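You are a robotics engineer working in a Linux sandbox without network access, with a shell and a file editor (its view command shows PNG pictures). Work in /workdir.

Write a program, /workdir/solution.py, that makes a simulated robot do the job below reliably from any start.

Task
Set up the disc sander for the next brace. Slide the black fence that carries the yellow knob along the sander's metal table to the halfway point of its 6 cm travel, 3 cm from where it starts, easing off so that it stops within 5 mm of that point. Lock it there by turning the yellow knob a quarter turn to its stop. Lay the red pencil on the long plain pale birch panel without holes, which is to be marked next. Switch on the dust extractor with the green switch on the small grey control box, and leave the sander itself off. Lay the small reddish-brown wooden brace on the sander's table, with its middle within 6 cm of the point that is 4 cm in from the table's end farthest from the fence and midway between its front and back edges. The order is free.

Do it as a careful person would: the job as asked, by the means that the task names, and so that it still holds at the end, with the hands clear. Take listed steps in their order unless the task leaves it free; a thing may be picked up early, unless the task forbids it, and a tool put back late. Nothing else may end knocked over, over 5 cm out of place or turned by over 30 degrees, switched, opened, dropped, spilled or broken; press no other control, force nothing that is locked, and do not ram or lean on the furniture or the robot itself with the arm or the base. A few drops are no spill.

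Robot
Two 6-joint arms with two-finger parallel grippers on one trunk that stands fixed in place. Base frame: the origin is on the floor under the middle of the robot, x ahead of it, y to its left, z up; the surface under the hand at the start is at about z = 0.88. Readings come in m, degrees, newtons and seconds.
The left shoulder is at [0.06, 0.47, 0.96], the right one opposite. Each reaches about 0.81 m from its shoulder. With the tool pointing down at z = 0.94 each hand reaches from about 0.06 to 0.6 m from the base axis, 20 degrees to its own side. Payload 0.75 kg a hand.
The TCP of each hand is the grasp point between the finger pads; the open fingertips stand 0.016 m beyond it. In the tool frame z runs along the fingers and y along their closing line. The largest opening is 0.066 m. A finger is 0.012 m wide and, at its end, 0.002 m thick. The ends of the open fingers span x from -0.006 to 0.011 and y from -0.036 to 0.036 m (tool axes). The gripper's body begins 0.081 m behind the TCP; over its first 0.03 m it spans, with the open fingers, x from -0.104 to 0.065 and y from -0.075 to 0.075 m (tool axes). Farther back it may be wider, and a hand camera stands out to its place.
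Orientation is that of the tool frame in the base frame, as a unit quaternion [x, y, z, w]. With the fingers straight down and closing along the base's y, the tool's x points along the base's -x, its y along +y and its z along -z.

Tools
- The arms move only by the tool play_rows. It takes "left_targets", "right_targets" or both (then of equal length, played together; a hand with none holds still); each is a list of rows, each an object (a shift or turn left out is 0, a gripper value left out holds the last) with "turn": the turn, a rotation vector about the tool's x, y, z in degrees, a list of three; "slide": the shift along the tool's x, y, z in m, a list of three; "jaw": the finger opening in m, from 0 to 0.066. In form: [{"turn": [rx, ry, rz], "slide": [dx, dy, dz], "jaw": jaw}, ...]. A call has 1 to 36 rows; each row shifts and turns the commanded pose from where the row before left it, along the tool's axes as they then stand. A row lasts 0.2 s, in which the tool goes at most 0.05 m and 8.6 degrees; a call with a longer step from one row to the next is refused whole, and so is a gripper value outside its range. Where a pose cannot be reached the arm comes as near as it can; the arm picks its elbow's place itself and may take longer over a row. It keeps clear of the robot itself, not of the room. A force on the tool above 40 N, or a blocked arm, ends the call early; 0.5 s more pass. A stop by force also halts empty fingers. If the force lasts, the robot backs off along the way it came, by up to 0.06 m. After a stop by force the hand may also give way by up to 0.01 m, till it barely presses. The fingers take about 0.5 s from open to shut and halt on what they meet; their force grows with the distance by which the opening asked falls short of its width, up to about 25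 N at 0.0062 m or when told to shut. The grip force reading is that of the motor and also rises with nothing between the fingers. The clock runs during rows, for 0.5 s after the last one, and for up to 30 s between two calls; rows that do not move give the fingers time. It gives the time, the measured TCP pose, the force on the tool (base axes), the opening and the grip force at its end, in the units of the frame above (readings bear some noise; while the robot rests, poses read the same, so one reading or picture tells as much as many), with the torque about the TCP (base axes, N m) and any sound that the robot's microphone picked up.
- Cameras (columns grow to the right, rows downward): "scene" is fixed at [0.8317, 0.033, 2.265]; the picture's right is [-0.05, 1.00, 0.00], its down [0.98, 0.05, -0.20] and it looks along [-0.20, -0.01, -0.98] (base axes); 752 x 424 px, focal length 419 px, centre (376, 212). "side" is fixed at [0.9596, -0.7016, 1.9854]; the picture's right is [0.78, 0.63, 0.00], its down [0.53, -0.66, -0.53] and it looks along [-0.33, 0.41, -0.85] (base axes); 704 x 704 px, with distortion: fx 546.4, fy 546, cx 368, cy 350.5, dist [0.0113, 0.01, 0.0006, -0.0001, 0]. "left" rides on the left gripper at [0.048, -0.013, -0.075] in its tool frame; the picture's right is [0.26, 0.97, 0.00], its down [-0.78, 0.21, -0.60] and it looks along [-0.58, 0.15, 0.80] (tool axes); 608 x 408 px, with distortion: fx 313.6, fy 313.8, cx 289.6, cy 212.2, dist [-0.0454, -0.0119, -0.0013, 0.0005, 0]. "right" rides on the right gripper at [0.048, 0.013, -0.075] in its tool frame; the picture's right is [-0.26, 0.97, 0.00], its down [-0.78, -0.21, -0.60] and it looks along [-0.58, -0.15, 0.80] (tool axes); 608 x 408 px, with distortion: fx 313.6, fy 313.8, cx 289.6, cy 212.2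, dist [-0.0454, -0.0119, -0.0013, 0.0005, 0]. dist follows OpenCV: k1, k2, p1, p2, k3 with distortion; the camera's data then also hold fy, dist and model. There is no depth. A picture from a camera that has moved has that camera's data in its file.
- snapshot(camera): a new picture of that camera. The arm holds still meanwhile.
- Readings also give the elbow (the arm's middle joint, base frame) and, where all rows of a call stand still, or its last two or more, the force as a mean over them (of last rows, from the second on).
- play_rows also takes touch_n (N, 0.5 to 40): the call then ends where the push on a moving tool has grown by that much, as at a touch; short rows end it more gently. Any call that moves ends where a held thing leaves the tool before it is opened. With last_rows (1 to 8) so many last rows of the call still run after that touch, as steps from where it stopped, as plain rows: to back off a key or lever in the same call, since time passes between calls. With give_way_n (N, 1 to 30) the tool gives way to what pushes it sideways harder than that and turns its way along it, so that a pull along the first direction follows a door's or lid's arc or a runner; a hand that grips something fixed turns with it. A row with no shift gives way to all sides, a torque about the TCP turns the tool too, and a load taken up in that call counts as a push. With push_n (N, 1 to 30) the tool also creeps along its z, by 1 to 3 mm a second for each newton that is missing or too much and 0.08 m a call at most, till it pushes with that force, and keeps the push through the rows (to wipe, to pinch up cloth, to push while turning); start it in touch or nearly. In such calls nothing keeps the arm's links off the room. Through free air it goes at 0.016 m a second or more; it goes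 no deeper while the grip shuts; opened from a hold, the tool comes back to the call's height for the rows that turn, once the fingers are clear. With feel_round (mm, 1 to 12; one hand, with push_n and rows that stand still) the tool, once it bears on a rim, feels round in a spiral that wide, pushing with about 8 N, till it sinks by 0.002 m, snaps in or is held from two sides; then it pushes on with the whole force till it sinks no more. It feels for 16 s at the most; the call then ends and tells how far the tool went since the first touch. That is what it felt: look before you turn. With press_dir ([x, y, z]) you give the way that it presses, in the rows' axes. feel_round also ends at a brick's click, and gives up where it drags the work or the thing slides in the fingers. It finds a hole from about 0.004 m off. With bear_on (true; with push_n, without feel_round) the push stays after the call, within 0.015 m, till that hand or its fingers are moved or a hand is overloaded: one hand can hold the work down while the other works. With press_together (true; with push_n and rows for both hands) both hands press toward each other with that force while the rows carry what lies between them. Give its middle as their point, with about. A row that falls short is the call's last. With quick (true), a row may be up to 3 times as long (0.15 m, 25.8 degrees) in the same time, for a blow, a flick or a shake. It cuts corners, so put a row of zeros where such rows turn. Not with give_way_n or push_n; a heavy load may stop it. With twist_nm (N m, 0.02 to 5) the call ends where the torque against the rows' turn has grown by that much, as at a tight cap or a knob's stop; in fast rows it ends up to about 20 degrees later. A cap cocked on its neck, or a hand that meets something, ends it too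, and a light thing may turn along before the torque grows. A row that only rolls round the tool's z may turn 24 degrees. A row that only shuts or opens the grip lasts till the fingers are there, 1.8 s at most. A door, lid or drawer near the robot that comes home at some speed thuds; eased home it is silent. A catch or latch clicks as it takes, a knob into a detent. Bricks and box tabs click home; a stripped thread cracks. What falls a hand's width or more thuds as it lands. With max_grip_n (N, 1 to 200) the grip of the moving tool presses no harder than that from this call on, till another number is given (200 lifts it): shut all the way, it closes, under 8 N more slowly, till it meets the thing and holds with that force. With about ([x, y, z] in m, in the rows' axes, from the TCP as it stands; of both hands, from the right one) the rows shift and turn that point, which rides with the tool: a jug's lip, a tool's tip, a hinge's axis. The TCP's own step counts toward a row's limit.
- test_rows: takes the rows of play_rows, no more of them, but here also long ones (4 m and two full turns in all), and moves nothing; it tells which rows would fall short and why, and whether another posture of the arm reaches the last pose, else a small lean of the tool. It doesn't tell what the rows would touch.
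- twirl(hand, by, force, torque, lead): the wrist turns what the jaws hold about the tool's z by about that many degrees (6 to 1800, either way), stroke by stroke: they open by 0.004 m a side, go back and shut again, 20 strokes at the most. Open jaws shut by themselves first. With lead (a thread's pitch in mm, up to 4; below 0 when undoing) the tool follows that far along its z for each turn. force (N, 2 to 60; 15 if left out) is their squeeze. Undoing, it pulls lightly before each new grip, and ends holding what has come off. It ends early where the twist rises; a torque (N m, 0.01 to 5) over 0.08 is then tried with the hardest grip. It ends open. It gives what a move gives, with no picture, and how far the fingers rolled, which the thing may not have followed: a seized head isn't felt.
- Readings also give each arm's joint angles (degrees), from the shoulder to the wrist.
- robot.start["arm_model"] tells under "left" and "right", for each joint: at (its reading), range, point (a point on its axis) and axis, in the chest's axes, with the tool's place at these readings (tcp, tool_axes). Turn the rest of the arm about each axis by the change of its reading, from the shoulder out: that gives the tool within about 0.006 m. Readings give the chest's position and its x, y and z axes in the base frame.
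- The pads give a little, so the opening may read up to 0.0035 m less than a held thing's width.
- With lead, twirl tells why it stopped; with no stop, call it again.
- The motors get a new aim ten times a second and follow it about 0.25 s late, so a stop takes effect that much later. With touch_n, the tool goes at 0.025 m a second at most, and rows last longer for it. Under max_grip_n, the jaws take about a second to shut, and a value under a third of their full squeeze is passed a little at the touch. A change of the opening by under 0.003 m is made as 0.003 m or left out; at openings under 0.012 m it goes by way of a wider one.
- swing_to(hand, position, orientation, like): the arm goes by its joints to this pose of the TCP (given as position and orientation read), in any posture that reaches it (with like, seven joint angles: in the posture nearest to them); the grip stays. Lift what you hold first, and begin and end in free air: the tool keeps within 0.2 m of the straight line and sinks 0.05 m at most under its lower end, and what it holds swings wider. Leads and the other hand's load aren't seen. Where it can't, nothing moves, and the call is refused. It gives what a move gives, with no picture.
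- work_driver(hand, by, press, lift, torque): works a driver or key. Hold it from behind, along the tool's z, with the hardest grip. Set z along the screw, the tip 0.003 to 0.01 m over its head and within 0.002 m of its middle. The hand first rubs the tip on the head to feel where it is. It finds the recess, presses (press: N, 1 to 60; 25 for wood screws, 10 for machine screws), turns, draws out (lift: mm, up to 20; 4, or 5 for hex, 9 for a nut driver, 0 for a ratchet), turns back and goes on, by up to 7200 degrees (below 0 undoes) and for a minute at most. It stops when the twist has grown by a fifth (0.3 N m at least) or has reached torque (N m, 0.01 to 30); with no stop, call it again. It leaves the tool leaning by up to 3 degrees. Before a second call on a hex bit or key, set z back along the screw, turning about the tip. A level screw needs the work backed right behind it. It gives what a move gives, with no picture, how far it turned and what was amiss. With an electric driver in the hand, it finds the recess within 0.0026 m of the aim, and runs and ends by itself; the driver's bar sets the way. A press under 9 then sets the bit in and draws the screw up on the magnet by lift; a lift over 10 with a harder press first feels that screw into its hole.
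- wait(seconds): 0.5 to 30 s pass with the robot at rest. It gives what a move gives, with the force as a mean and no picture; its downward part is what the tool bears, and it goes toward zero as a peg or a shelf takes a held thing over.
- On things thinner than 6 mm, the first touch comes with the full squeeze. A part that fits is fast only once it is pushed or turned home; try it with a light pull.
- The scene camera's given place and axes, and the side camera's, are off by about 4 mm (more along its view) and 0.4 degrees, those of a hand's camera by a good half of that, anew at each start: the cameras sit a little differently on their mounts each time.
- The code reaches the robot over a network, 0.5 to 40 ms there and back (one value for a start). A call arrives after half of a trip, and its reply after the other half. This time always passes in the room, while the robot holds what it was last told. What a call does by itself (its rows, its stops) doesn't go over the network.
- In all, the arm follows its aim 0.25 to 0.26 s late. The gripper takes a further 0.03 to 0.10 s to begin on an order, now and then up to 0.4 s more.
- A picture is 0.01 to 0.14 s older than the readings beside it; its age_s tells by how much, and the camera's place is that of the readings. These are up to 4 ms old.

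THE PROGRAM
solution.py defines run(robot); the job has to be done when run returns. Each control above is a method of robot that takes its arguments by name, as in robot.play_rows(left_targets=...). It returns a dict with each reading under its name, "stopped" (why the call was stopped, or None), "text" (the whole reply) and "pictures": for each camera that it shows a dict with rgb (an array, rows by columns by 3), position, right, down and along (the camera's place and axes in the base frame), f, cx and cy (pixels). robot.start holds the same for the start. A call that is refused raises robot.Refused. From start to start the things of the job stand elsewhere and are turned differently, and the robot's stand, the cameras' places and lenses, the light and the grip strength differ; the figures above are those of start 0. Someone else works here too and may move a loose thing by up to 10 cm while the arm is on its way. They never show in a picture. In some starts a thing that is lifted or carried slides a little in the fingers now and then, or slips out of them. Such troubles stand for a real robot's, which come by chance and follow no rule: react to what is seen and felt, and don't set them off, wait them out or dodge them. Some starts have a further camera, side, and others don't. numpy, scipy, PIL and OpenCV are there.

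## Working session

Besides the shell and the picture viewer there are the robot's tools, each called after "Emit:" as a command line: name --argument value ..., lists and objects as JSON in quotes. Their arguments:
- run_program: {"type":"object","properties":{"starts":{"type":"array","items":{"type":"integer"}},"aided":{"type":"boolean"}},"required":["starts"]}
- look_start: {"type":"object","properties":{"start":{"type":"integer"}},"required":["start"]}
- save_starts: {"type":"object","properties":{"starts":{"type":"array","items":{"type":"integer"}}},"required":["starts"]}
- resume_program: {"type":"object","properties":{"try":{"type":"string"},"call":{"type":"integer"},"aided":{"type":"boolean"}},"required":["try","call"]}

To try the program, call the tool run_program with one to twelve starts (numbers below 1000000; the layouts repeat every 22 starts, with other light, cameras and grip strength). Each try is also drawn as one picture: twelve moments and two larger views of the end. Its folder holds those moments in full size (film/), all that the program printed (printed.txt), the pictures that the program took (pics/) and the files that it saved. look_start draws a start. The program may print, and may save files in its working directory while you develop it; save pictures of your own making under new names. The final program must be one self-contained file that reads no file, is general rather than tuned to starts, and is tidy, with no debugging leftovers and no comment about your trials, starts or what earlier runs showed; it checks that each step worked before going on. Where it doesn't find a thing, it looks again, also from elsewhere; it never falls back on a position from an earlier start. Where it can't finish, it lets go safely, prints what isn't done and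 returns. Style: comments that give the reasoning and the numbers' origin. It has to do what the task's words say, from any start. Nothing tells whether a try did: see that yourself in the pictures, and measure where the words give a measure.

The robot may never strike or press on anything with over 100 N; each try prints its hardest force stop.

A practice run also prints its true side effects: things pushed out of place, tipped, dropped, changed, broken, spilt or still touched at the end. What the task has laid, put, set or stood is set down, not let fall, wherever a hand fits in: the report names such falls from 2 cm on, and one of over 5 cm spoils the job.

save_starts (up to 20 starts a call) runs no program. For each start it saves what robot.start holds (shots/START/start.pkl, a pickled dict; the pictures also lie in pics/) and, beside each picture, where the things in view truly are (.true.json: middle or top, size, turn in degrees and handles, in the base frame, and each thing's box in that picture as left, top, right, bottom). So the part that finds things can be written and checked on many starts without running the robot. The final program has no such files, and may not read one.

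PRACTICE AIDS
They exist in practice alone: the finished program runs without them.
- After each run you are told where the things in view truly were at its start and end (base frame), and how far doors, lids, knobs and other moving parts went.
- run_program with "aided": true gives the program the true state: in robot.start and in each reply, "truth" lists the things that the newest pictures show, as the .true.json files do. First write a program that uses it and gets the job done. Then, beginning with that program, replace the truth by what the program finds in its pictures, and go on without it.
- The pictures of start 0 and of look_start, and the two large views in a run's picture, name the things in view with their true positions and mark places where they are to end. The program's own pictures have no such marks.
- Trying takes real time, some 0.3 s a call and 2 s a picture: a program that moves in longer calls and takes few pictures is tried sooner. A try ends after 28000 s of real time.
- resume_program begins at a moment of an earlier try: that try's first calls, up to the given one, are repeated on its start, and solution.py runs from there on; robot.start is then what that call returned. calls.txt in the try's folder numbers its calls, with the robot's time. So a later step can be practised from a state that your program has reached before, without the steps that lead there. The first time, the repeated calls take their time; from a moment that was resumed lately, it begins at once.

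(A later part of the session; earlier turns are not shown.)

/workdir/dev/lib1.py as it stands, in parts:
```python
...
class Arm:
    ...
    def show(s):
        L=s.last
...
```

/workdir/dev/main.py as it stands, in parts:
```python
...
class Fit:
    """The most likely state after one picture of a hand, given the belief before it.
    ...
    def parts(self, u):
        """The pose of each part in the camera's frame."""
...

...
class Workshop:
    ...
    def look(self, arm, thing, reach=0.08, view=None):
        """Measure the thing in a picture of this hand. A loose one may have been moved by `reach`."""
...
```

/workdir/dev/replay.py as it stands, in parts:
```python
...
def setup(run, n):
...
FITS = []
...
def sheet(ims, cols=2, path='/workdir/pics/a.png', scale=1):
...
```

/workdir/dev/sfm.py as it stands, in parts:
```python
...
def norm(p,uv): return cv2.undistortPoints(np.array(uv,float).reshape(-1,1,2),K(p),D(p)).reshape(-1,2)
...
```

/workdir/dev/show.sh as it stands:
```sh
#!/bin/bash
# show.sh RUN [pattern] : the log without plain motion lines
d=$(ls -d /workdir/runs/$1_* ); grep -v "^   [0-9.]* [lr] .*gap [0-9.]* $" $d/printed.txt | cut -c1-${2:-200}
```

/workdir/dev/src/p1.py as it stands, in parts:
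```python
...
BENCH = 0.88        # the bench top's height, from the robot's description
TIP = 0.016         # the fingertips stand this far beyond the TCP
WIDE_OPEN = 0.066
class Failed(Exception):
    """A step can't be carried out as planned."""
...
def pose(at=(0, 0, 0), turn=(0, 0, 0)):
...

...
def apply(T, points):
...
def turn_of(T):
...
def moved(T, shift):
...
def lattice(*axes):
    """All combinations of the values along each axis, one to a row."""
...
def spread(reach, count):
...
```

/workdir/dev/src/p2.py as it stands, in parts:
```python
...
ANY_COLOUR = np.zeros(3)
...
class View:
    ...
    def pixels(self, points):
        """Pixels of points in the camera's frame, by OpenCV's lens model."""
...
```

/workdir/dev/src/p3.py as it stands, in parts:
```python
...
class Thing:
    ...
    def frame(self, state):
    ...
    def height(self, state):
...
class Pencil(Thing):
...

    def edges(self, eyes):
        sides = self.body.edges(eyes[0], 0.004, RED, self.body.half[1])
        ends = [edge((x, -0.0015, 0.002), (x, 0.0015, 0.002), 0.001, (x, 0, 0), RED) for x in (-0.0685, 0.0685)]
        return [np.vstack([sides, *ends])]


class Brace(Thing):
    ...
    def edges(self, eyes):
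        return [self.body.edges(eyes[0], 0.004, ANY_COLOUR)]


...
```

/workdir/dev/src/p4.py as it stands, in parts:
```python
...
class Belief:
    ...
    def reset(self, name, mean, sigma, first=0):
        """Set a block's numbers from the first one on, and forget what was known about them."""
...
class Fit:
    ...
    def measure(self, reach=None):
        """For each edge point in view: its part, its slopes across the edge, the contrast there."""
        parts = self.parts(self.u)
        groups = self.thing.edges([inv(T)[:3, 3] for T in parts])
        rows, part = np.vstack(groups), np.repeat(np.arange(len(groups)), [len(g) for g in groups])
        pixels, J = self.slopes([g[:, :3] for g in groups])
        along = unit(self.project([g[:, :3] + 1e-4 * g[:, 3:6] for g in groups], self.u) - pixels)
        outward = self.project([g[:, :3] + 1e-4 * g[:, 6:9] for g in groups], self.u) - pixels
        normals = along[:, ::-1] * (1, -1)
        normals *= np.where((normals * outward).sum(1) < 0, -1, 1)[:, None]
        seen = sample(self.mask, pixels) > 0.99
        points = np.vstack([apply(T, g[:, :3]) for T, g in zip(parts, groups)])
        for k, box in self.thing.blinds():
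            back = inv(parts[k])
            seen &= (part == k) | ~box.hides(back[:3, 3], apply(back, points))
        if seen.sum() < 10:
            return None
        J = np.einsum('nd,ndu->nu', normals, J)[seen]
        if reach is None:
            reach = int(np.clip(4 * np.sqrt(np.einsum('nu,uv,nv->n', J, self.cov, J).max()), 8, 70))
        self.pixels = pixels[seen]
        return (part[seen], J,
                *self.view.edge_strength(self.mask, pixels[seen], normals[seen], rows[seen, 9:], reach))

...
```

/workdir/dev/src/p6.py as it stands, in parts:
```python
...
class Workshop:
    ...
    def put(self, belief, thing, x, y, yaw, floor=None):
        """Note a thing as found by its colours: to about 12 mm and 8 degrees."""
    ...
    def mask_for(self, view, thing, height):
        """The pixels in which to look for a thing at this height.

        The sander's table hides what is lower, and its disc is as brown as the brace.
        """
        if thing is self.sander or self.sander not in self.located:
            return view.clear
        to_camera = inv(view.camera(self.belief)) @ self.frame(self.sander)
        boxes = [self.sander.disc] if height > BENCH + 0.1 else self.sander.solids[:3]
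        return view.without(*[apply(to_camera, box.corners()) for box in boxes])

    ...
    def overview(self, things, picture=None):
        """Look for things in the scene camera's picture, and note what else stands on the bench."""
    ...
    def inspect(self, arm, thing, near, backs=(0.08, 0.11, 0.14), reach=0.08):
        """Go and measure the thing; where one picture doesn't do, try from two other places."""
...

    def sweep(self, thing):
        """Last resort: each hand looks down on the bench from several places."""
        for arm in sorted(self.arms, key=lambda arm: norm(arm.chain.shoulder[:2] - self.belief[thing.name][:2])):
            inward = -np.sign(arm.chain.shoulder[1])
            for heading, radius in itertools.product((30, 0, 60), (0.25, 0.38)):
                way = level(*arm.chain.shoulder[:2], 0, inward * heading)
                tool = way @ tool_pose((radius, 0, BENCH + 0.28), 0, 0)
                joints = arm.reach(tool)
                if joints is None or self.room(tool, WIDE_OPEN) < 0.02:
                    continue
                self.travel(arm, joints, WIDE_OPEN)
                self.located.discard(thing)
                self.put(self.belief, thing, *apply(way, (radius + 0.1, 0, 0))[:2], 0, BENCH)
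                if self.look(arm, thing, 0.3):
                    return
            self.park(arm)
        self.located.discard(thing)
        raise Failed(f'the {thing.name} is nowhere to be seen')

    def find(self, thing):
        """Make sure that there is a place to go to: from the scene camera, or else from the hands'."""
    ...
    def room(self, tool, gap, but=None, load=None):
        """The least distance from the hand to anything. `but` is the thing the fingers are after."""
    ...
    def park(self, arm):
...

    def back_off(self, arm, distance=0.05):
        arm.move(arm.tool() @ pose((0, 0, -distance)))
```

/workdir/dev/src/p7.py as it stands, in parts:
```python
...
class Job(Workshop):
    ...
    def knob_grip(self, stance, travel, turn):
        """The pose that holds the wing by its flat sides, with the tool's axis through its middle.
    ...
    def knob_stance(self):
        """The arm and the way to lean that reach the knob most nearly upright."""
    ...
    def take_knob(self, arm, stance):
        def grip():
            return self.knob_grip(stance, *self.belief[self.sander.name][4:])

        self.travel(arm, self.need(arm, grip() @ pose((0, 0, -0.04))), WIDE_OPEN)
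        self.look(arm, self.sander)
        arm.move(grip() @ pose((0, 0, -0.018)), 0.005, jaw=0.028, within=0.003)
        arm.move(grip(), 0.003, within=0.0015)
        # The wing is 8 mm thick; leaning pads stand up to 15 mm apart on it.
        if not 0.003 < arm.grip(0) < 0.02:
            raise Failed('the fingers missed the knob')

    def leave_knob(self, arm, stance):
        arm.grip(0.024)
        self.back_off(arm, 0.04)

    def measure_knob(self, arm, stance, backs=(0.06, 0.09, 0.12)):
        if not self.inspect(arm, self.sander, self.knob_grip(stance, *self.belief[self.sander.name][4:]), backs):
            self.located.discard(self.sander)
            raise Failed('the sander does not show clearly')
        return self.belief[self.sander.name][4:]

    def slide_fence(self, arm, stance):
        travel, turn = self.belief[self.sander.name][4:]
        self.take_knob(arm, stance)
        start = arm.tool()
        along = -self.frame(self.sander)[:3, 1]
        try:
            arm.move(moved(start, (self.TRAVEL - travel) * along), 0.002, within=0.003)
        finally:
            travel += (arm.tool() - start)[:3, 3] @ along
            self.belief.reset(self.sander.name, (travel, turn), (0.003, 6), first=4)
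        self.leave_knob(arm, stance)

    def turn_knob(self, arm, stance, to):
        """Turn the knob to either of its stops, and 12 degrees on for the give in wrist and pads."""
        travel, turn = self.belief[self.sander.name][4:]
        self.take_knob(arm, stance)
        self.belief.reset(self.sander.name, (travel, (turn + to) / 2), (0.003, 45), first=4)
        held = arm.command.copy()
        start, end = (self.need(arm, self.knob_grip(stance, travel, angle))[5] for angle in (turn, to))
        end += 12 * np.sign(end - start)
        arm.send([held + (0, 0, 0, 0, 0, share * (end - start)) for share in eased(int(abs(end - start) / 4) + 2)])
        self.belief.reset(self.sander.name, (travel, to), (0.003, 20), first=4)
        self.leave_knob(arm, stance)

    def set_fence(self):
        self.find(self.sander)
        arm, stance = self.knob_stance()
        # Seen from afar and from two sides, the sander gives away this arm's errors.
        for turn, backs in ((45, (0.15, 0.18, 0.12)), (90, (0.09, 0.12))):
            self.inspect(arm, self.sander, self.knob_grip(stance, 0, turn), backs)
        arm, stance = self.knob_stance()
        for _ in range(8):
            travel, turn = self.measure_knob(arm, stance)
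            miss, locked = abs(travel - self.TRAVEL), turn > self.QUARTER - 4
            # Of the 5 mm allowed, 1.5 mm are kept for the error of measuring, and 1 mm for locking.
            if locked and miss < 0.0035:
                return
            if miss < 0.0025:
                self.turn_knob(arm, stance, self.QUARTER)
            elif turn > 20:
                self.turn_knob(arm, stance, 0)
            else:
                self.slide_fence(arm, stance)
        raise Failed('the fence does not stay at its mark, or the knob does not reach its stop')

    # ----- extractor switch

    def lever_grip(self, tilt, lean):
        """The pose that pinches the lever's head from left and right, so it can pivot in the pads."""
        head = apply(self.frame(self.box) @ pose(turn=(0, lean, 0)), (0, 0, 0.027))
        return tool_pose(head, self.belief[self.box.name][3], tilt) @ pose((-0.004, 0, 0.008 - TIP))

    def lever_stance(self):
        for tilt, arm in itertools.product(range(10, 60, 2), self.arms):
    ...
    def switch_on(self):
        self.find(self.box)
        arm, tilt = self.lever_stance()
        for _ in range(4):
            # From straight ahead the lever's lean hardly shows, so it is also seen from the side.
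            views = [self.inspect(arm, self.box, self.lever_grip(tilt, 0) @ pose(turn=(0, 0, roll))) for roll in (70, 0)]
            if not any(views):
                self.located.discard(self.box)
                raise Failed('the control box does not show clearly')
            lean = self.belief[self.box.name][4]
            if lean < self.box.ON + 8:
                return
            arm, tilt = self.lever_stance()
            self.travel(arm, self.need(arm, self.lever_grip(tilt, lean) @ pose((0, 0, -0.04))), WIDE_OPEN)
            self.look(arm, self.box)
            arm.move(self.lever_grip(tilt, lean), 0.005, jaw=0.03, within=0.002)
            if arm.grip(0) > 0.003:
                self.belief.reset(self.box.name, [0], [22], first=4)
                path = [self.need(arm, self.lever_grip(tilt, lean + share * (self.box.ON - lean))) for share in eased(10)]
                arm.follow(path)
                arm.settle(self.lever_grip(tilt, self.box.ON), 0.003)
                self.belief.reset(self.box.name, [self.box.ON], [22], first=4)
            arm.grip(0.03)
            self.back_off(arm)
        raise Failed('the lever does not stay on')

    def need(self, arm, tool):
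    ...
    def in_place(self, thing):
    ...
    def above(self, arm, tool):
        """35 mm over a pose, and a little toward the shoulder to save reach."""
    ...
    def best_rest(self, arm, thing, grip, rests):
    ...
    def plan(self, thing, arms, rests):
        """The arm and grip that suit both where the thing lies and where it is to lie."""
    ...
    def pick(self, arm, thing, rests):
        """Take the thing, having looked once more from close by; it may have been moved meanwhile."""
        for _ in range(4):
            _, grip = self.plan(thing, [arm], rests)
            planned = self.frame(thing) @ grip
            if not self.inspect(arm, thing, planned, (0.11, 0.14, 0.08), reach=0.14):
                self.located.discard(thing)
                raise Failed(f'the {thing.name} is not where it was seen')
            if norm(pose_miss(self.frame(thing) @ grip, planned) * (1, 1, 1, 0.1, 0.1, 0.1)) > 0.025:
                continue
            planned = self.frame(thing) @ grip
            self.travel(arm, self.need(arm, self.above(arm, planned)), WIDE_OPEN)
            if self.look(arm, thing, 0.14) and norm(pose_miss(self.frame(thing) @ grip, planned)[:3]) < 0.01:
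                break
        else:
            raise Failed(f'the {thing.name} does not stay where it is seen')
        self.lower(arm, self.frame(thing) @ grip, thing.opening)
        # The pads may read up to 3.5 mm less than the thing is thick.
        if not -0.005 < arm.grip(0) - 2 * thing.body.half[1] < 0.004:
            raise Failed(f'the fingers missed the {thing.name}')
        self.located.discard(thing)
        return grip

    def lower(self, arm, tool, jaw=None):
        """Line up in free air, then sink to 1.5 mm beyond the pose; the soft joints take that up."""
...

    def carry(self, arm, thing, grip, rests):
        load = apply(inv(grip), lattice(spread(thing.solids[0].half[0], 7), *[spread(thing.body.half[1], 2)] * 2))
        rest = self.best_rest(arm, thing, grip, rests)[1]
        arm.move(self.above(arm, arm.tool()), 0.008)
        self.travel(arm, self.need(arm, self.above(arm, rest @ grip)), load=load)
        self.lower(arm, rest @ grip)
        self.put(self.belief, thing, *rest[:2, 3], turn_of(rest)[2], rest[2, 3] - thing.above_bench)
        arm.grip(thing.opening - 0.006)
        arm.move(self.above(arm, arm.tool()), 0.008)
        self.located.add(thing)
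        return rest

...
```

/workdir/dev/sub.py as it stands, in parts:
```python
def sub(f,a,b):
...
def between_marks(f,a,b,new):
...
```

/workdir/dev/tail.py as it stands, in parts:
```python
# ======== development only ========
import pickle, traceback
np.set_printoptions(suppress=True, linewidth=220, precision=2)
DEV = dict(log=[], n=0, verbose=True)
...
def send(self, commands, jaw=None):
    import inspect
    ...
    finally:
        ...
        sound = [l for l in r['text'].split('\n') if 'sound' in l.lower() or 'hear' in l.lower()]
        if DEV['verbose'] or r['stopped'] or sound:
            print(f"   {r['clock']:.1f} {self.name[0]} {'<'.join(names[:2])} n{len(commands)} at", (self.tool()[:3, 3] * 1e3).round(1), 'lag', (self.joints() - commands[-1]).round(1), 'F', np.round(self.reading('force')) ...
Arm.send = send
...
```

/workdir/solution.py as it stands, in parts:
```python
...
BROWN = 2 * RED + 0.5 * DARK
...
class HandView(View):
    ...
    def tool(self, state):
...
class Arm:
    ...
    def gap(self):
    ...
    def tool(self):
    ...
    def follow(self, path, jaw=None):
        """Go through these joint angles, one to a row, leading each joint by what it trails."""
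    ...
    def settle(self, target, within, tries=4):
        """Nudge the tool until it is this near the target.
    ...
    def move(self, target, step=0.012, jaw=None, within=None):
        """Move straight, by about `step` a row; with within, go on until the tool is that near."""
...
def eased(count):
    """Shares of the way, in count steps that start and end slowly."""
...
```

View /workdir/pics/b.png

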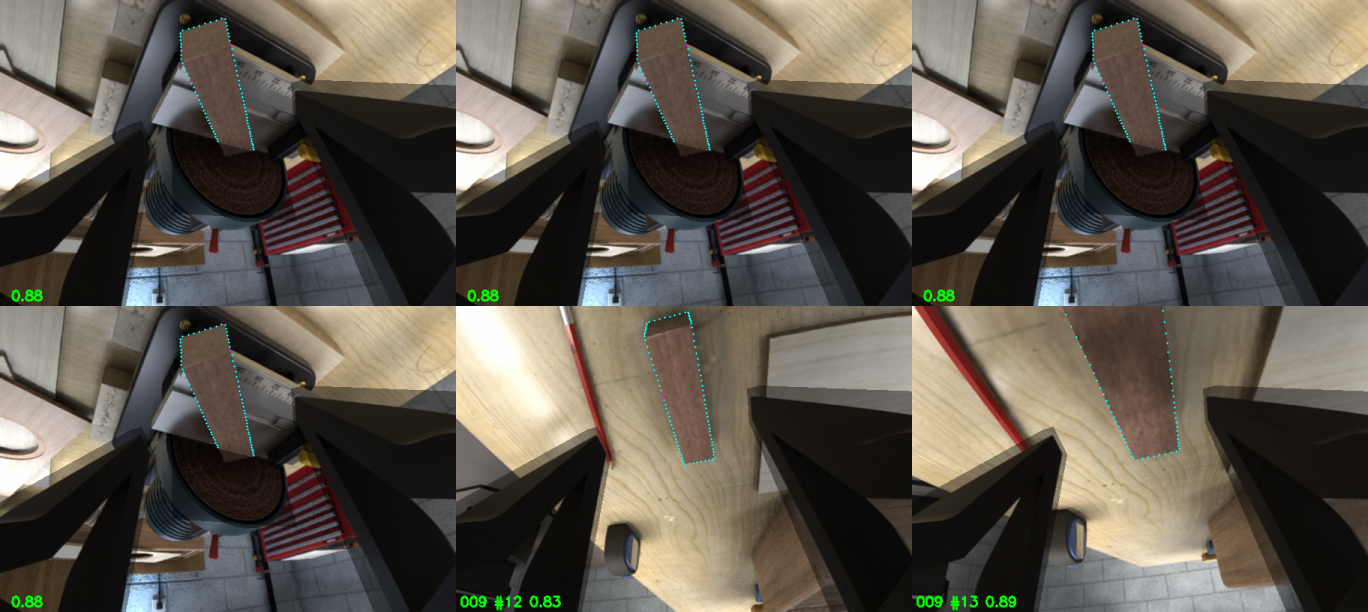

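```bash
cd /workdir/dev; python - <<'EOF'
from sub import *
s=open('src/p3.py').read().replace('def edges(self, eyes):','def edges(self, eyes, state):');open('src/p3.py','w').write(s)
sub('p4.py',"self.thing.edges([inv(T)[:3, 3] for T in parts])","self.thing.edges([inv(T)[:3, 3] for T in parts], self.belief)")
sub('p3.py',"""        return [self.body.edges(eyes[0], 0.004, ANY_COLOUR)]""","""        # Up on the sander it is seen against black, grey and brown; on the bench, against pale wood.
        return [self.body.edges(eyes[0], 0.004, ANY_COLOUR if self.height(state) > ALOFT else BROWN)]""")
sub('p1.py',"TIP = 0.016 ","ALOFT = 0.98        # what is higher than this lies on the sander's table, not on the bench\nTIP = 0.016 ")
s=open('src/p6.py').read().replace('> BENCH + 0.1 ','> ALOFT ');open('src/p6.py','w').write(s)

# ---- fence: learn what locking does to the travel
between_marks('p7.py','    def slide_fence(self','    def turn_knob','''    def slide_fence(self, arm, stance, to):
        travel, turn = self.belief[self.sander.name][4:]
        self.take_knob(arm, stance)
        start = arm.tool()
        along = -self.frame(self.sander)[:3, 1]
        try:
            arm.move(moved(start, (to - travel) * along), 0.002, within=0.003)
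        finally:
            travel += (arm.tool() - start)[:3, 3] @ along
            self.belief.reset(self.sander.name, (travel, turn), (0.003, 6), first=4)
        self.let_go(arm, 0.024)

''')
between_marks('p7.py','    def leave_knob','    def measure_knob','')
sub('p7.py',"""        self.leave_knob(arm, stance)

    def set_fence""","""        self.let_go(arm, 0.024)

    def set_fence""")
between_marks('p7.py','    def set_fence(self','    # ----- extractor','''    def set_fence(self):
        self.find(self.sander)
        arm, stance = self.knob_stance()
        # Seen from afar and from two sides, the sander gives away this arm's errors.
        for turn, backs in ((45, (0.15, 0.18, 0.12)), (90, (0.09, 0.12))):
            self.inspect(arm, self.sander, self.knob_grip(stance, self.belief[self.sander.name][4], turn), backs)
        arm, stance = self.knob_stance()
        # Turning the knob nudges the fence before the lock takes. If that spoils the setting,
        # the knob is undone and the fence is set off by as much the other way.
        aim = self.TRAVEL
        travel, turn = self.measure_knob(arm, stance)
        for _ in range(12):
            # Of the 5 mm allowed, 1.3 mm are kept for the error of measuring.
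            if turn > self.QUARTER - 4 and abs(travel - self.TRAVEL) < 0.0037:
                return
            before = travel
            lock = abs(travel - (self.TRAVEL if turn > 20 else aim)) < (0.0037 if turn > 20 else 0.002)
            if lock or turn > 20:
                self.turn_knob(arm, stance, self.QUARTER if lock else 0)
            else:
                self.slide_fence(arm, stance, aim)
            travel, turn = self.measure_knob(arm, stance)
            if lock:
                aim = self.TRAVEL - np.clip(0.7 * (travel - before), -0.0025, 0.0025)
        raise Failed('the fence does not stay at its mark, or the knob does not reach its stop')

''')

# ---- switch
sub('p7.py',"""                path = [self.need(arm, self.lever_grip(tilt, lean + share * (self.box.ON - lean))) for share in eased(10)]
                arm.follow(path)
                arm.settle(self.lever_grip(tilt, self.box.ON), 0.003)
                self.belief.reset(self.box.name, [self.box.ON], [22], first=4)
            arm.grip(0.03)
            self.back_off(arm)
""","""                leans = lean + eased(10) * (self.box.ON - lean)
                arm.follow([self.need(arm, self.lever_grip(tilt, lean)) for lean in leans])
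                # Past the middle of its 20 mm stroke it snaps home; a stiff one holds the soft arm back.
                arm.settle(self.lever_grip(tilt, self.box.ON), 0.008)
                self.belief.reset(self.box.name, [self.box.ON], [22], first=4)
            self.let_go(arm, 0.03)
""")

# ---- getting clear
between_marks('p6.py','    def back_off(self',None,'''    def let_go(self, arm, width):
        """Open just enough, and draw the fingers back along themselves."""
        arm.grip(max(width, arm.gap()))
        arm.move(arm.tool() @ pose((0, 0, -0.04)))

    def clear_hands(self):
        """Bring both hands home from wherever a step ended. Friction alone can stop a move, so try again."""
        for arm in self.arms:
            for _ in range(4):
                try:
                    if self.room(arm.tool(), arm.gap()) < 0.015:
                        self.let_go(arm, min(max(arm.gap() + 0.008, 0.024), WIDE_OPEN))
                except (Failed, self.robot.Refused) as trouble:
                    print(trouble)
                try:
                    self.park(arm)
                    break
                except (Failed, self.robot.Refused) as trouble:
                    print(trouble)


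''')

# ---- carrying
between_marks('p7.py','    def carry(self',None,'''    def holds(self, arm, thing):
        # The pads may read up to 3.5 mm less than the thing is thick.
        return -0.005 < arm.gap() - 2 * thing.body.half[1] < 0.004

    def carry(self, arm, thing, grip, rests):
        """Set the held thing down at a rest; if the way there stays blocked, where it came from."""
        load = apply(inv(grip), lattice(spread(thing.solids[0].half[0], 7), *[spread(thing.body.half[1], 2)] * 2))
        origin, rest = self.frame(thing), self.best_rest(arm, thing, grip, rests)[1]
        for place in (rest, rest, rest, origin, origin):
            try:
                arm.move(self.above(arm, arm.tool()), 0.008)
                self.travel(arm, self.need(arm, self.above(arm, place @ grip)), load=load)
                self.lower(arm, place @ grip)
                break
            except (Failed, self.robot.Refused) as trouble:
                print(trouble)
                arm.grip(0)
                if not self.holds(arm, thing):
                    break
                # A stop just over the place is the thing touching down early.
                if norm((place @ grip - arm.tool())[:3, 3]) < 0.012:
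                    break
        if not self.holds(arm, thing):
            raise Failed(f'the {thing.name} slipped out of the fingers')
        self.put(self.belief, thing, *place[:2, 3], turn_of(place)[2], place[2, 3] - thing.above_bench)
        self.located.add(thing)
        arm.grip(thing.opening - 0.006)
        arm.move(self.above(arm, arm.tool()), 0.008)

    def lay(self, thing, base, rests):
        """Lay the thing on the base at one of its rests."""
        self.find(base)
        self.find(thing)
        arm, grip = self.plan(thing, self.arms, list(rests()))
        # The base is measured first, while the fingers are empty and out of the picture's way.
        place = self.best_rest(arm, thing, grip, list(rests()))[1] @ grip
        self.measure(arm, base, place, (0.13, 0.1, 0.16))
        if self.in_place(thing):
            self.measure(arm, thing, self.frame(thing) @ grip, (0.1, 0.07, 0.13))
        if not self.in_place(thing):
            grip = self.pick(arm, thing, list(rests()))
            self.carry(arm, thing, grip, list(rests()))
            self.measure(arm, thing, self.frame(thing) @ grip, (0.1, 0.07, 0.13))
        if not self.in_place(thing):
            raise Failed(f'the {thing.name} lies off its place')

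    def lay_brace(self):
        self.lay(self.brace, self.sander, self.brace_rests)

    def lay_pencil(self):
        self.lay(self.pencil, self.panel, self.pencil_rests)


def run(robot):
    job = Job(robot)
    job.overview(job.things, robot.start['pictures']['scene'])
    # The fence comes before the brace, which would be in the hand's way at the knob.
    to_do = {'set and lock the fence': job.set_fence,
             'switch on the dust extractor': job.switch_on,
             "lay the brace on the sander's table": job.lay_brace,
             'lay the pencil on the birch panel': job.lay_pencil}
    # Each step begins by looking at how things stand, so it can simply be begun again. What
    # still fails gets a second round, as the other steps may have cleared the way.
    for name in list(to_do) * 2:
        for _ in range(3):
            if name in to_do:
                try:
                    to_do[name]()
                    del to_do[name]
                except (Failed, robot.Refused) as trouble:
                    print(f'Trying to {name}: {trouble}')
                job.clear_hands()
    for name in to_do:
        print(f'Not done: {name}')
''')
sub('p7.py',"""        # The pads may read up to 3.5 mm less than the thing is thick.
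        if not -0.005 < arm.grip(0) - 2 * thing.body.half[1] < 0.004:
""","""        arm.grip(0)
        if not self.holds(arm, thing):
""")
sub('p7.py',"""            if not self.inspect(arm, thing, planned, (0.11, 0.14, 0.08), reach=0.14):
                self.located.discard(thing)
                raise Failed(f'the {thing.name} is not where it was seen')
""","""            self.measure(arm, thing, planned, (0.11, 0.14, 0.08), reach=0.14)
""")
between_marks('p7.py','    def measure_knob','    def slide_fence','''    def measure_knob(self, arm, stance):
        self.measure(arm, self.sander, self.knob_grip(stance, *self.belief[self.sander.name][4:]), (0.06, 0.09, 0.12))
        return self.belief[self.sander.name][4:]

''')
sub('p6.py',"""    def sweep(self, thing):""","""    def measure(self, arm, thing, near, backs, reach=0.08):
        if not self.inspect(arm, thing, near, backs, reach):
            self.located.discard(thing)
            raise Failed(f'the {thing.name} does not show where it should be')

    def sweep(self, thing):""")

# ---- development tail: log the held thing and keep the printout short
s=open('tail.py').read()
s=s.replace("""        if DEV['verbose'] or r['stopped'] or sound:
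            print(f"   {r""","""        for t in r.get('truth') or []:
            if self.gap() < .035 and any(k in t['name'] for k in ('brace', 'pencil')) and norm(np.array(t['centre']) - self.tool()[:3, 3]) < .08:
                sound = sound + [f"held {(apply(inv(self.tool()), t['centre']) * 1e3).round(0)}"]
        if True:
            print(f"   {r""")
s=s.replace("import pickle, traceback\n","""import pickle, traceback, builtins
LOG = open('log.txt', 'w')
def print(*a):
    builtins.print(*a, file=LOG, flush=True)
    if not str(a[0]).startswith(('#', '   ')): builtins.print(str(a[0])[:1500 if 'Traceback' in str(a[0]) else 170])
""")
open('tail.py','w').write(s)
EOF
sed -i 's/printed.txt/log.txt/' show.sh; ./build.sh tail.py; python -c "import ast;ast.parse(open('/workdir/solution.py').read())"; python replay.py 009:12 009:13 009:14
```

```text
009 12 brace True [0.87 0.87 0.87 0.66] [ 454.  -272.9  895.1] [-90.4]
009 13 brace True [0.9  0.9  0.9  0.67] [ 453.4 -272.4  895.1] [-90.24]
009 14 brace True [0.88 0.88 0.88 0.88] [ 482.   -93.4 1077.7] [45.03]
```

Emit:
run_program --starts '[2,3,7,9]' --aided true

```text
start 2: the program ran to its end; ended at 1627 s after 1114 calls; force stops 0; side effects: none; picture: runs/010_start2/film.png
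truly, at the start (base frame, m): sander fence middle [0.496, -0.002, 1.072], slid to 0.0 (shut 0.0, open 0.06); fence lock middle [0.483, -0.001, 1.098], turned to 0.0 degrees (shut 0.0, open 90.0); pencil middle [0.37, -0.371, 0.884], turned -102.0 degrees; birch back panel middle [0.816, -0.395, 0.884], turned -1.0 degrees; extractor switch middle [0.607, 0.22, 0.957], turned to -22.0 degrees (shut -22.0, open 22.0); hardwood brace middle [0.432, -0.346, 0.895], turned 100.0 degrees; sander table top [0.493, -0.115, 1.062], turned -90.0 degrees; tape measure middle [0.3, -0.55, 0.913], turned -90.0 degrees
truly, at the end (base frame, m): sander fence middle [0.496, -0.03, 1.072], slid to 0.028 (shut 0.0, open 0.06); fence lock middle [0.483, -0.029, 1.098], turned to 90.0 degrees (shut 0.0, open 90.0); pencil middle [0.573, -0.385, 0.893], turned -76.0 degrees; birch back panel middle [0.814, -0.395, 0.884], turned -1.0 degrees; extractor switch middle [0.593, 0.22, 0.957], turned to 22.0 degrees (shut -22.0, open 22.0); hardwood brace middle [0.473, -0.127, 1.077], turned -135.0 degrees; sander table top [0.492, -0.115, 1.062], turned -90.0 degrees; tape measure middle [0.3, -0.55, 0.913], turned -90.0 degrees
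truly, parts that move: sander fence slides from 0 (shut) to 60 (open) mm: 0 at the start, 0 to 32.3 on the way, 28 at the end; fence lock turns from 0 (shut) to 90 (open) degrees: 0 at the start, 0 to 90 on the way, 90 at the end; extractor switch turns from -22 (shut) to 22 (open) degrees: -22 at the start, -22 to 22 on the way, 22 at the end; sander switch turns from -22 (shut) to 22 (open) degrees: -22 at the start, -22 to -22 on the way, -22 at the end; sanding disc turns from 0 (shut) to 360 (open) degrees: -0 at the start, -0 to -0 on the way, -0 at the end
Trying to set and lock the fence: the fence does not stay at its mark, or the knob does not reach its stop
Trying to set and lock the fence: the fence does not stay at its mark, or the knob does not reach its stop
Trying to set and lock the fence: the fence does not stay at its mark, or the knob does not reach its stop
Trying to switch on the dust extractor: the lever does not stay on
Trying to switch on the dust extractor: the lever does not stay on
Trying to switch on the dust extractor: the lever does not stay on
Trying to set and lock the fence: the fence does not stay at its mark, or the knob does not reach its stop
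Trying to switch on the dust extractor: the lever does not stay on
Trying to switch on the dust extractor: the lever does not stay on
Trying to switch on the dust extractor: the lever does not stay on
Not done: switch on the dust extractor

start 3: the program ran to its end; ended at 1394 s after 957 calls; force stops 2, the hardest at 40 N; side effects: none; picture: runs/010_start3/film.png
truly, at the start (base frame, m): sander fence middle [0.496, -0.002, 1.072], slid to 0.0 (shut 0.0, open 0.06); fence lock middle [0.483, -0.001, 1.098], turned to 0.0 degrees (shut 0.0, open 90.0); pencil middle [0.331, -0.169, 0.884], turned 18.0 degrees; birch back panel middle [0.816, -0.395, 0.884], turned -1.0 degrees; hardwood brace middle [0.44, -0.426, 0.895], turned -6.0 degrees; sander table top [0.493, -0.115, 1.062], turned -90.0 degrees; tape measure middle [0.3, -0.55, 0.913], turned -90.0 degrees
truly, at the end (base frame, m): sander fence middle [0.496, -0.029, 1.072], slid to 0.0273 (shut 0.0, open 0.06); fence lock middle [0.483, -0.028, 1.098], turned to 83.2 degrees (shut 0.0, open 90.0); pencil middle [0.583, -0.393, 0.893], turned 104.0 degrees; birch back panel middle [0.814, -0.395, 0.884], turned -1.0 degrees; extractor switch middle [0.593, 0.22, 0.957], turned to 22.0 degrees (shut -22.0, open 22.0); hardwood brace middle [0.474, -0.127, 1.077], turned 45.0 degrees; sander table top [0.492, -0.115, 1.062], turned -90.0 degrees; tape measure middle [0.3, -0.55, 0.913], turned -90.0 degrees
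truly, parts that move: sander fence slides from 0 (shut) to 60 (open) mm: 0 at the start, 0 to 32.5 on the way, 27.3 at the end; fence lock turns from 0 (shut) to 90 (open) degrees: 0 at the start, 0 to 90 on the way, 83.2 at the end; sander switch turns from -22 (shut) to 22 (open) degrees: -22 at the start, -22 to -22 on the way, -22 at the end; extractor switch turns from -22 (shut) to 22 (open) degrees: -22 at the start, -22 to 22 on the way, 22 at the end; sanding disc turns from 0 (shut) to 360 (open) degrees: -0 at the start, -0 to -0 on the way, -0 at the end
Trying to set and lock the fence: the fence does not stay at its mark, or the knob does not reach its stop
Trying to set and lock the fence: the fence does not stay at its mark, or the knob does not reach its stop
Trying to set and lock the fence: the right arm was stopped: stopped in row 10 (right hand): the held thing left the tool; the commanded pose is now the measured one
Trying to switch on the dust extractor: the lever does not stay on
Trying to switch on the dust extractor: the left arm was stopped: stopped in row 10 (left hand): the force on the tool passed its limit at 40 N (the readings are from aft
Trying to switch on the dust extractor: the left arm was stopped: stopped in row 9 (left hand): the force on the tool passed its limit at 40 N (the readings are from afte
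Trying to switch on the dust extractor: the lever does not stay on
Trying to switch on the dust extractor: the lever does not stay on
Trying to switch on the dust extractor: the lever does not stay on
Not done: switch on the dust extractor

start 7: the program ran to its end; ended at 1072 s after 694 calls; force stops 3, the hardest at 40 N; side effects: none; picture: runs/010_start7/film.png
truly, at the start (base frame, m): sander fence middle [0.496, -0.002, 1.072], slid to 0.0 (shut 0.0, open 0.06); fence lock middle [0.483, -0.001, 1.098], turned to 0.0 degrees (shut 0.0, open 90.0); pencil middle [0.301, -0.354, 0.884], turned -95.0 degrees; birch back panel middle [0.816, -0.395, 0.884], turned -1.0 degrees; extractor switch middle [0.607, 0.22, 0.957], turned to -22.0 degrees (shut -22.0, open 22.0); hardwood brace middle [0.43, -0.416, 0.895], turned 49.0 degrees; sander table top [0.493, -0.115, 1.062], turned -90.0 degrees; tape measure middle [0.3, -0.55, 0.913], turned -90.0 degrees
truly, at the end (base frame, m): sander fence middle [0.496, -0.032, 1.072], slid to 0.0299 (shut 0.0, open 0.06); fence lock middle [0.483, -0.031, 1.098], turned to 90.0 degrees (shut 0.0, open 90.0); pencil middle [0.578, -0.383, 0.893], turned -77.0 degrees; birch back panel middle [0.816, -0.395, 0.884], turned -1.0 degrees; extractor switch middle [0.593, 0.22, 0.957], turned to 22.0 degrees (shut -22.0, open 22.0); hardwood brace middle [0.478, -0.125, 1.077], turned 45.0 degrees; sander table top [0.492, -0.115, 1.062], turned -90.0 degrees; tape measure middle [0.3, -0.55, 0.913], turned -90.0 degrees
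truly, parts that move: sander fence slides from 0 (shut) to 60 (open) mm: 0 at the start, 0 to 34.2 on the way, 29.9 at the end; fence lock turns from 0 (shut) to 90 (open) degrees: 0 at the start, 0 to 90 on the way, 90 at the end; extractor switch turns from -22 (shut) to 22 (open) degrees: -22 at the start, -22 to 22 on the way, 22 at the end; sander switch turns from -22 (shut) to 22 (open) degrees: -22 at the start, -22 to -22 on the way, -22 at the end; sanding disc turns from 0 (shut) to 360 (open) degrees: -0 at the start, -0 to -0 on the way, -0 at the end
Trying to set and lock the fence: the fence does not stay at its mark, or the knob does not reach its stop
Trying to set and lock the fence: the fence does not stay at its mark, or the knob does not reach its stop
Trying to switch on the dust extractor: the lever does not stay on
Trying to switch on the dust extractor: the lever does not stay on
Trying to switch on the dust extractor: the lever does not stay on
Trying to switch on the dust extractor: the left arm was stopped: stopped in row 10 (left hand): the force on the tool passed its limit at 40 N (the readings are from aft
Trying to switch on the dust extractor: the left arm was stopped: stopped in row 10 (left hand): the force on the tool passed its limit at 40 N (the readings are from aft
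Trying to switch on the dust extractor: the left arm was stopped: stopped in row 10 (left hand): the force on the tool passed its limit at 40 N (the readings are from aft
Not done: switch on the dust extractor

start 9: the program ran to its end; ended at 283 s after 152 calls; force stops 1, the hardest at 57 N; side effects: none; picture: runs/010_start9/film.png
truly, at the start (base frame, m): sander fence middle [0.496, -0.102, 1.072], slid to 0.0 (shut 0.0, open 0.06); fence lock middle [0.483, -0.101, 1.098], turned to 0.0 degrees (shut 0.0, open 90.0); pencil middle [0.253, -0.508, 0.884], turned 102.0 degrees; birch back panel middle [0.816, -0.495, 0.884], turned -1.0 degrees; extractor switch middle [0.607, 0.12, 0.957], turned to -22.0 degrees (shut -22.0, open 22.0); hardwood brace middle [0.438, -0.496, 0.895], turned -168.0 degrees; sander table top [0.493, -0.215, 1.062], turned -90.0 degrees; tape measure middle [0.3, -0.65, 0.913], turned -90.0 degrees; sanding disc middle [0.551, -0.18, 1.07], turned to -0.0 degrees (shut 0.0, open 360.0); sander switch middle [0.61, -0.18, 1.159], turned to -22.0 degrees (shut -22.0, open 22.0)
truly, at the end (base frame, m): sander fence middle [0.496, -0.131, 1.072], slid to 0.0294 (shut 0.0, open 0.06); fence lock middle [0.483, -0.13, 1.098], turned to 90.0 degrees (shut 0.0, open 90.0); pencil middle [0.574, -0.484, 0.893], turned -76.0 degrees; birch back panel middle [0.816, -0.495, 0.884], turned -2.0 degrees; extractor switch middle [0.593, 0.12, 0.957], turned to 22.0 degrees (shut -22.0, open 22.0); hardwood brace middle [0.476, -0.224, 1.077], turned -135.0 degrees; sander table top [0.493, -0.215, 1.062], turned -90.0 degrees; tape measure middle [0.3, -0.65, 0.913], turned -90.0 degrees; sanding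 disc middle [0.551, -0.18, 1.07], turned to -0.0 degrees (shut 0.0, open 360.0); sander switch middle [0.61, -0.18, 1.159], turned to -22.0 degrees (shut -22.0, open 22.0)
truly, parts that move: sander fence slides from 0 (shut) to 60 (open) mm: 0 at the start, 0 to 31.7 on the way, 29.4 at the end; fence lock turns from 0 (shut) to 90 (open) degrees: 0 at the start, 0 to 90 on the way, 90 at the end; extractor switch turns from -22 (shut) to 22 (open) degrees: -22 at the start, -22 to 22 on the way, 22 at the end; sanding disc turns from 0 (shut) to 360 (open) degrees: -0 at the start, -0 to -0 on the way, -0 at the end; sander switch turns from -22 (shut) to 22 (open) degrees: -22 at the start, -22 to -22 on the way, -22 at the end
the right arm was stopped: stopped in row 6 (right hand): the held thing left the tool; the commanded pose is now the measured one
Trying to lay the brace on the sander's table: the brace slipped out of the fingers
Trying to lay the pencil on the birch panel: the right arm was stopped: stopped in row 1 (right hand): the force on the tool passed its limit at 57 N (the readings are fr
```

```bash
cd /workdir/dev; cat > show.sh <<'EOF'
#!/bin/bash
# show.sh RUN_DIR_GLOB [width] : the log without plain motion lines
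d=$(ls -d /workdir/runs/$1* | head -1); grep -v "^   [0-9.]* [lr] .*gap [0-9.]* $" $d/log.txt | cut -c1-${2:-200}
EOF
sed -i 's/d = glob.glob(f.\/workdir\/runs\/{run}_\*.)\[0\]/d = sorted(glob.glob(f"\/workdir\/runs\/{run}*"))[0]/' replay.py
./show.sh 010_start2 160 | head -24;  ./show.sh 010_start2 160 | grep ' con ' | head -12
```

```text
#1 r san ok q [0.83 0.83 0.83] sup [0.82 0.91 0.85] u 1.6 [ 488.9   -1.6 1100. ] [-0.6 -0.1 -0.9] d [-5.9  2.3 -0.1]  true 0.0 true 0.0
#2 r san ok q [ 0.82 -0.13 -0.13] sup [0.81 0.84 0.86] u 1.2 [ 488.4   -1.5 1100. ] [-0.2 -0.3 -1.6] d [-0.3  0.1 -1.1]  true 0.0 true 0.0
#3 r san ok q [0.82 0.82 0.82] sup [0.81 0.89 0.83] u 1.5 [ 486.9   -3.1 1100.1] [-0.5 -0.4 -1.2] d [-0.2  0.8 -0.7]  true 0.0 true 0.0
#4 r san ok q [0.85 0.84 0.84] sup [0.83 0.91 0.85] u 1.2 [ 486.5   -3.1 1100.1] [-0.2 -0.4 -0.9] d [-0.3 -0.2 -0.4]  true 0.0 true 0.0
#5 r san ok q [0.82 0.82 0.82] sup [0.8  0.89 0.84] u 0.7 [ 486.6   -3.1 1100. ] [-0.1 29.8 -0.2] d [-0.3  0.1  0.3]  true 0.0304 true 0.0
#6 r san ok q [0.82 0.82 0.82] sup [0.8  0.85 0.84] u 0.6 [ 486.6   -3.1 1100. ] [-0.1 29.8 -0.3] d [ 0.2 -0.1 -0.2]  true 0.0304 true 0.0
#7 r san ok q [0.73 0.72 0.66] sup [0.78 0.7  0.85] u 2.1 [ 486.6   -3.1 1100. ] [ 0.1 24.5 85.9] d [-4.1 -0.8  2.4]  true 0.0256 true 83.0
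#8 r san ok q [0.77 0.77 0.78] sup [0.77 0.78 0.8 ] u 0.8 [ 486.5   -3.2 1100. ] [ 0.2 24.5 85.9] d [ 0.2 -0.1 -0.2]  true 0.0256 true 83.0
#9 r san ok q [0.79 0.79 0.79] sup [0.78 0.83 0.84] u 0.8 [ 486.8   -3.1 1100. ] [ 0.1 25.4 -1.9] d [-0.8  0.9  0.4]  true 0.0264 true -0.0
#10 r san ok q [0.83 0.83 0.83] sup [0.87 0.87 0.81] u 1.3 [ 487.1   -2.7 1100. ] [ 0.2 25.6 -0.4] d [-0.1 -0.9 -0.3]  true 0.0264 true -0.0
#11 r san ok q [0.84 0.84 0.84] sup [0.85 0.89 0.83] u 1.6 [ 487.    -2.8 1100. ] [ 0.1 28.6  0.1] d [-1.  -2.3  1.6]  true 0.0295 true 0.2
#12 r san ok q [0.82 0.82 0.82] sup [0.81 0.83 0.83] u 0.8 [ 487.1   -2.7 1100. ] [ 0.1 28.7 -0. ] d [0.2 0.2 0. ]  true 0.0295 true 0.2
#13 r san ok q [0.78 0.78 0.78] sup [0.76 0.85 0.83] u 1.5 [ 487.1   -2.7 1100. ] [ 0.1 26.8 -1.2] d [-1.1 -3.2  2.6]  true 0.0279 true 0.0
#14 r san ok q [0.79 0.79 0.79] sup [0.78 0.82 0.82] u 1.0 [ 487.1   -2.7 1100. ] [ 0.2 27.1 -0.4] d [-0.3 -0.2 -0.4]  true 0.0279 true 0.0
#15 r san ok q [0.84 0.84 0.84] sup [0.87 0.87 0.83] u 1.3 [ 487.1   -2.7 1100. ] [ 0.1 30.5  0.1] d [-0.6 -1.9  0.9]  true 0.0315 true 0.0
#16 r san ok q [0.82 0.82 0.82] sup [0.81 0.86 0.84] u 0.8 [ 487.1   -2.7 1100. ] [ 0.1 30.7 -0.2] d [ 0.1 -0.1  0. ]  true 0.0315 true 0.0
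#17 r san ok q [0.73 0.73 0.73] sup [0.8  0.73 0.81] u 2.7 [ 487.1   -2.8 1100. ] [ 0.1 23.1 93. ] d [-6.2 -0.7  3.8]  true 0.0242 true 90.0
#18 r san ok q [0.79 0.79 0.79] sup [0.78 0.81 0.8 ] u 1.1 [ 487.1   -2.9 1100. ] [ 0.1 23.1 92.4] d [ 0.3 -0.6 -0.2]  true 0.0242 true 90.0
#19 r san ok q [0.8 0.8 0.8] sup [0.78 0.85 0.85] u 1.0 [ 487.2   -2.8 1100. ] [ 0.1 22.2 -1.2] d [-1.5 -0.5  1.6]  true 0.0232 true 0.0
#20 r san ok q [0.84 0.84 0.84] sup [0.87 0.83 0.84] u 0.9 [ 487.2   -2.8 1100. ] [ 0.1 22.4 -0.5] d [-0.4 -0.4 -0.1]  true 0.0232 true 0.0
#21 r san ok q [0.83 0.83 0.83] sup [0.84 0.85 0.84] u 1.8 [ 487.2   -2.9 1100. ] [ 0.1 27.2 -0. ] d [-1.1 -3.1  1.8]  true 0.028 true 0.0
#22 r san ok q [0.81 0.81 0.81] sup [0.79 0.84 0.83] u 0.9 [ 487.2   -2.9 1100. ] [ 0.1 27.4 -0.1] d [ 0.1 -0.3 -0.1]  true 0.028 true 0.0
#23 r san ok q [0.79 0.8  0.8 ] sup [0.78 0.86 0.84] u 1.1 [ 487.2   -2.9 1100. ] [ 0.1 29.6  2. ] d [-0.4 -1.9  1.5]  true 0.0307 true 4.0
#24 r san ok q [0.82 0.82 0.82] sup [0.81 0.88 0.82] u 1.0 [ 487.2   -2.9 1100. ] [ 0.1 29.8  3. ] d [-0.1 -0.  -0.4]  true 0.0307 true 4.0
#82 l con ok q [0.77 0.77 0.77] sup [0.74 0.9 ] u 1.8 [591.  227.4 939.9] [ 1.8 23.6] d [ 4.6 -7.3  6.4]  true -22.0
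#83 l con ok q [0.76 0.76 0.76] sup [0.73 0.9 ] u 1.9 [590.3 226.9 939.9] [-1.1 23.3] d [ 2.6 -0.1 -0.1]  true -22.0
#84 l con ok q [0.68 0.68 0.68] sup [0.67 0.86] u 3.7 [595.5 224.5 939.7] [-1.2 22.9] d [-5.2 -0.5 -3.5]  true -22.0
#85 l con ok q [0.77 0.77 0.77] sup [0.76 0.83] u 1.6 [596.5 224.7 939.7] [ -0.5 -12.2] d [-0.4 -2.5  0.9]  true 22.0
#86 l con ok q [0.77 0.77 0.77] sup [0.77 0.82] u 1.5 [595.6 224.9 939.7] [ -1.  -11.9] d [ 1.4 -0.6  0.1]  true 22.0
#87 l con ok q [0.72 0.72 0.72] sup [0.73 0.75] u 2.3 [595.9 225.4 939.6] [ -0.6 -12.2] d [-2.2  1.3 -0.9]  true 22.0
#88 l con ok q [0.77 0.77 0.77] sup [0.76 0.83] u 1.0 [596.3 225.3 939.6] [ -0.4 -12.1] d [ 0.4 -1.   0.7]  true 22.0
#89 l con ok q [0.77 0.77 0.77] sup [0.75 0.82] u 1.4 [595.7 225.4 939.6] [ -0.5 -11.5] d [ 1.  -0.8 -0. ]  true 22.0
#90 l con ok q [0.71 0.71 0.71] sup [0.7  0.77] u 1.9 [596.  225.5 939.5] [ -0.4 -11.8] d [-1.9  0.7 -0.7]  true 22.0
#91 l con ok q [0.79 0.79 0.79] sup [0.78 0.84] u 1.0 [596.3 225.3 939.5] [ -0.2 -12.2] d [ 0.5 -0.8  0.7]  true 22.0
#92 l con ok q [0.77 0.77 0.77] sup [0.76 0.83] u 1.3 [595.9 225.4 939.5] [ -0.3 -11.6] d [ 1.1 -0.7 -0.1]  true 22.0
#93 l con ok q [0.73 0.73 0.73] sup [0.74 0.74] u 1.8 [596.1 225.4 939.4] [ -0.2 -11.9] d [-1.8  0.5 -0.4]  true 22.0
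```

```bash
cd /workdir/dev; python - <<'EOF'
from replay import *
ims=[]
for n in (82,83,84,85,86,87):
    job, arm, thing, view, e = setup('010_start2', n); FITS.clear()
    job.look(arm, thing, e['reach'], view); f=max(FITS,key=Fit.quality)
    c=view.pixels(apply(f.parts(f.u)[0],(0,0,.015))).astype(int); r=55
    im=np.pad(view.rgb.astype(np.uint8),((r,r),(r,r),(0,0)))[c[1]:c[1]+2*r,c[0]:c[0]+2*r]; im=cv2.resize(im,None,fx=4,fy=4,interpolation=cv2.INTER_CUBIC)
    for p,h in zip(f.pixels,f.hits): cv2.circle(im,tuple(map(int,(p-c+r+.5)*4)),2,(0,255,255) if h>.5 else (255,0,255),-1)
    cv2.putText(im,f'{n} {job.belief[thing.name][4]:.0f}',(5,20),0,.7,(255,0,0),2); ims.append(im)
sheet(ims,3)
EOF
```

```text
(no output)
```

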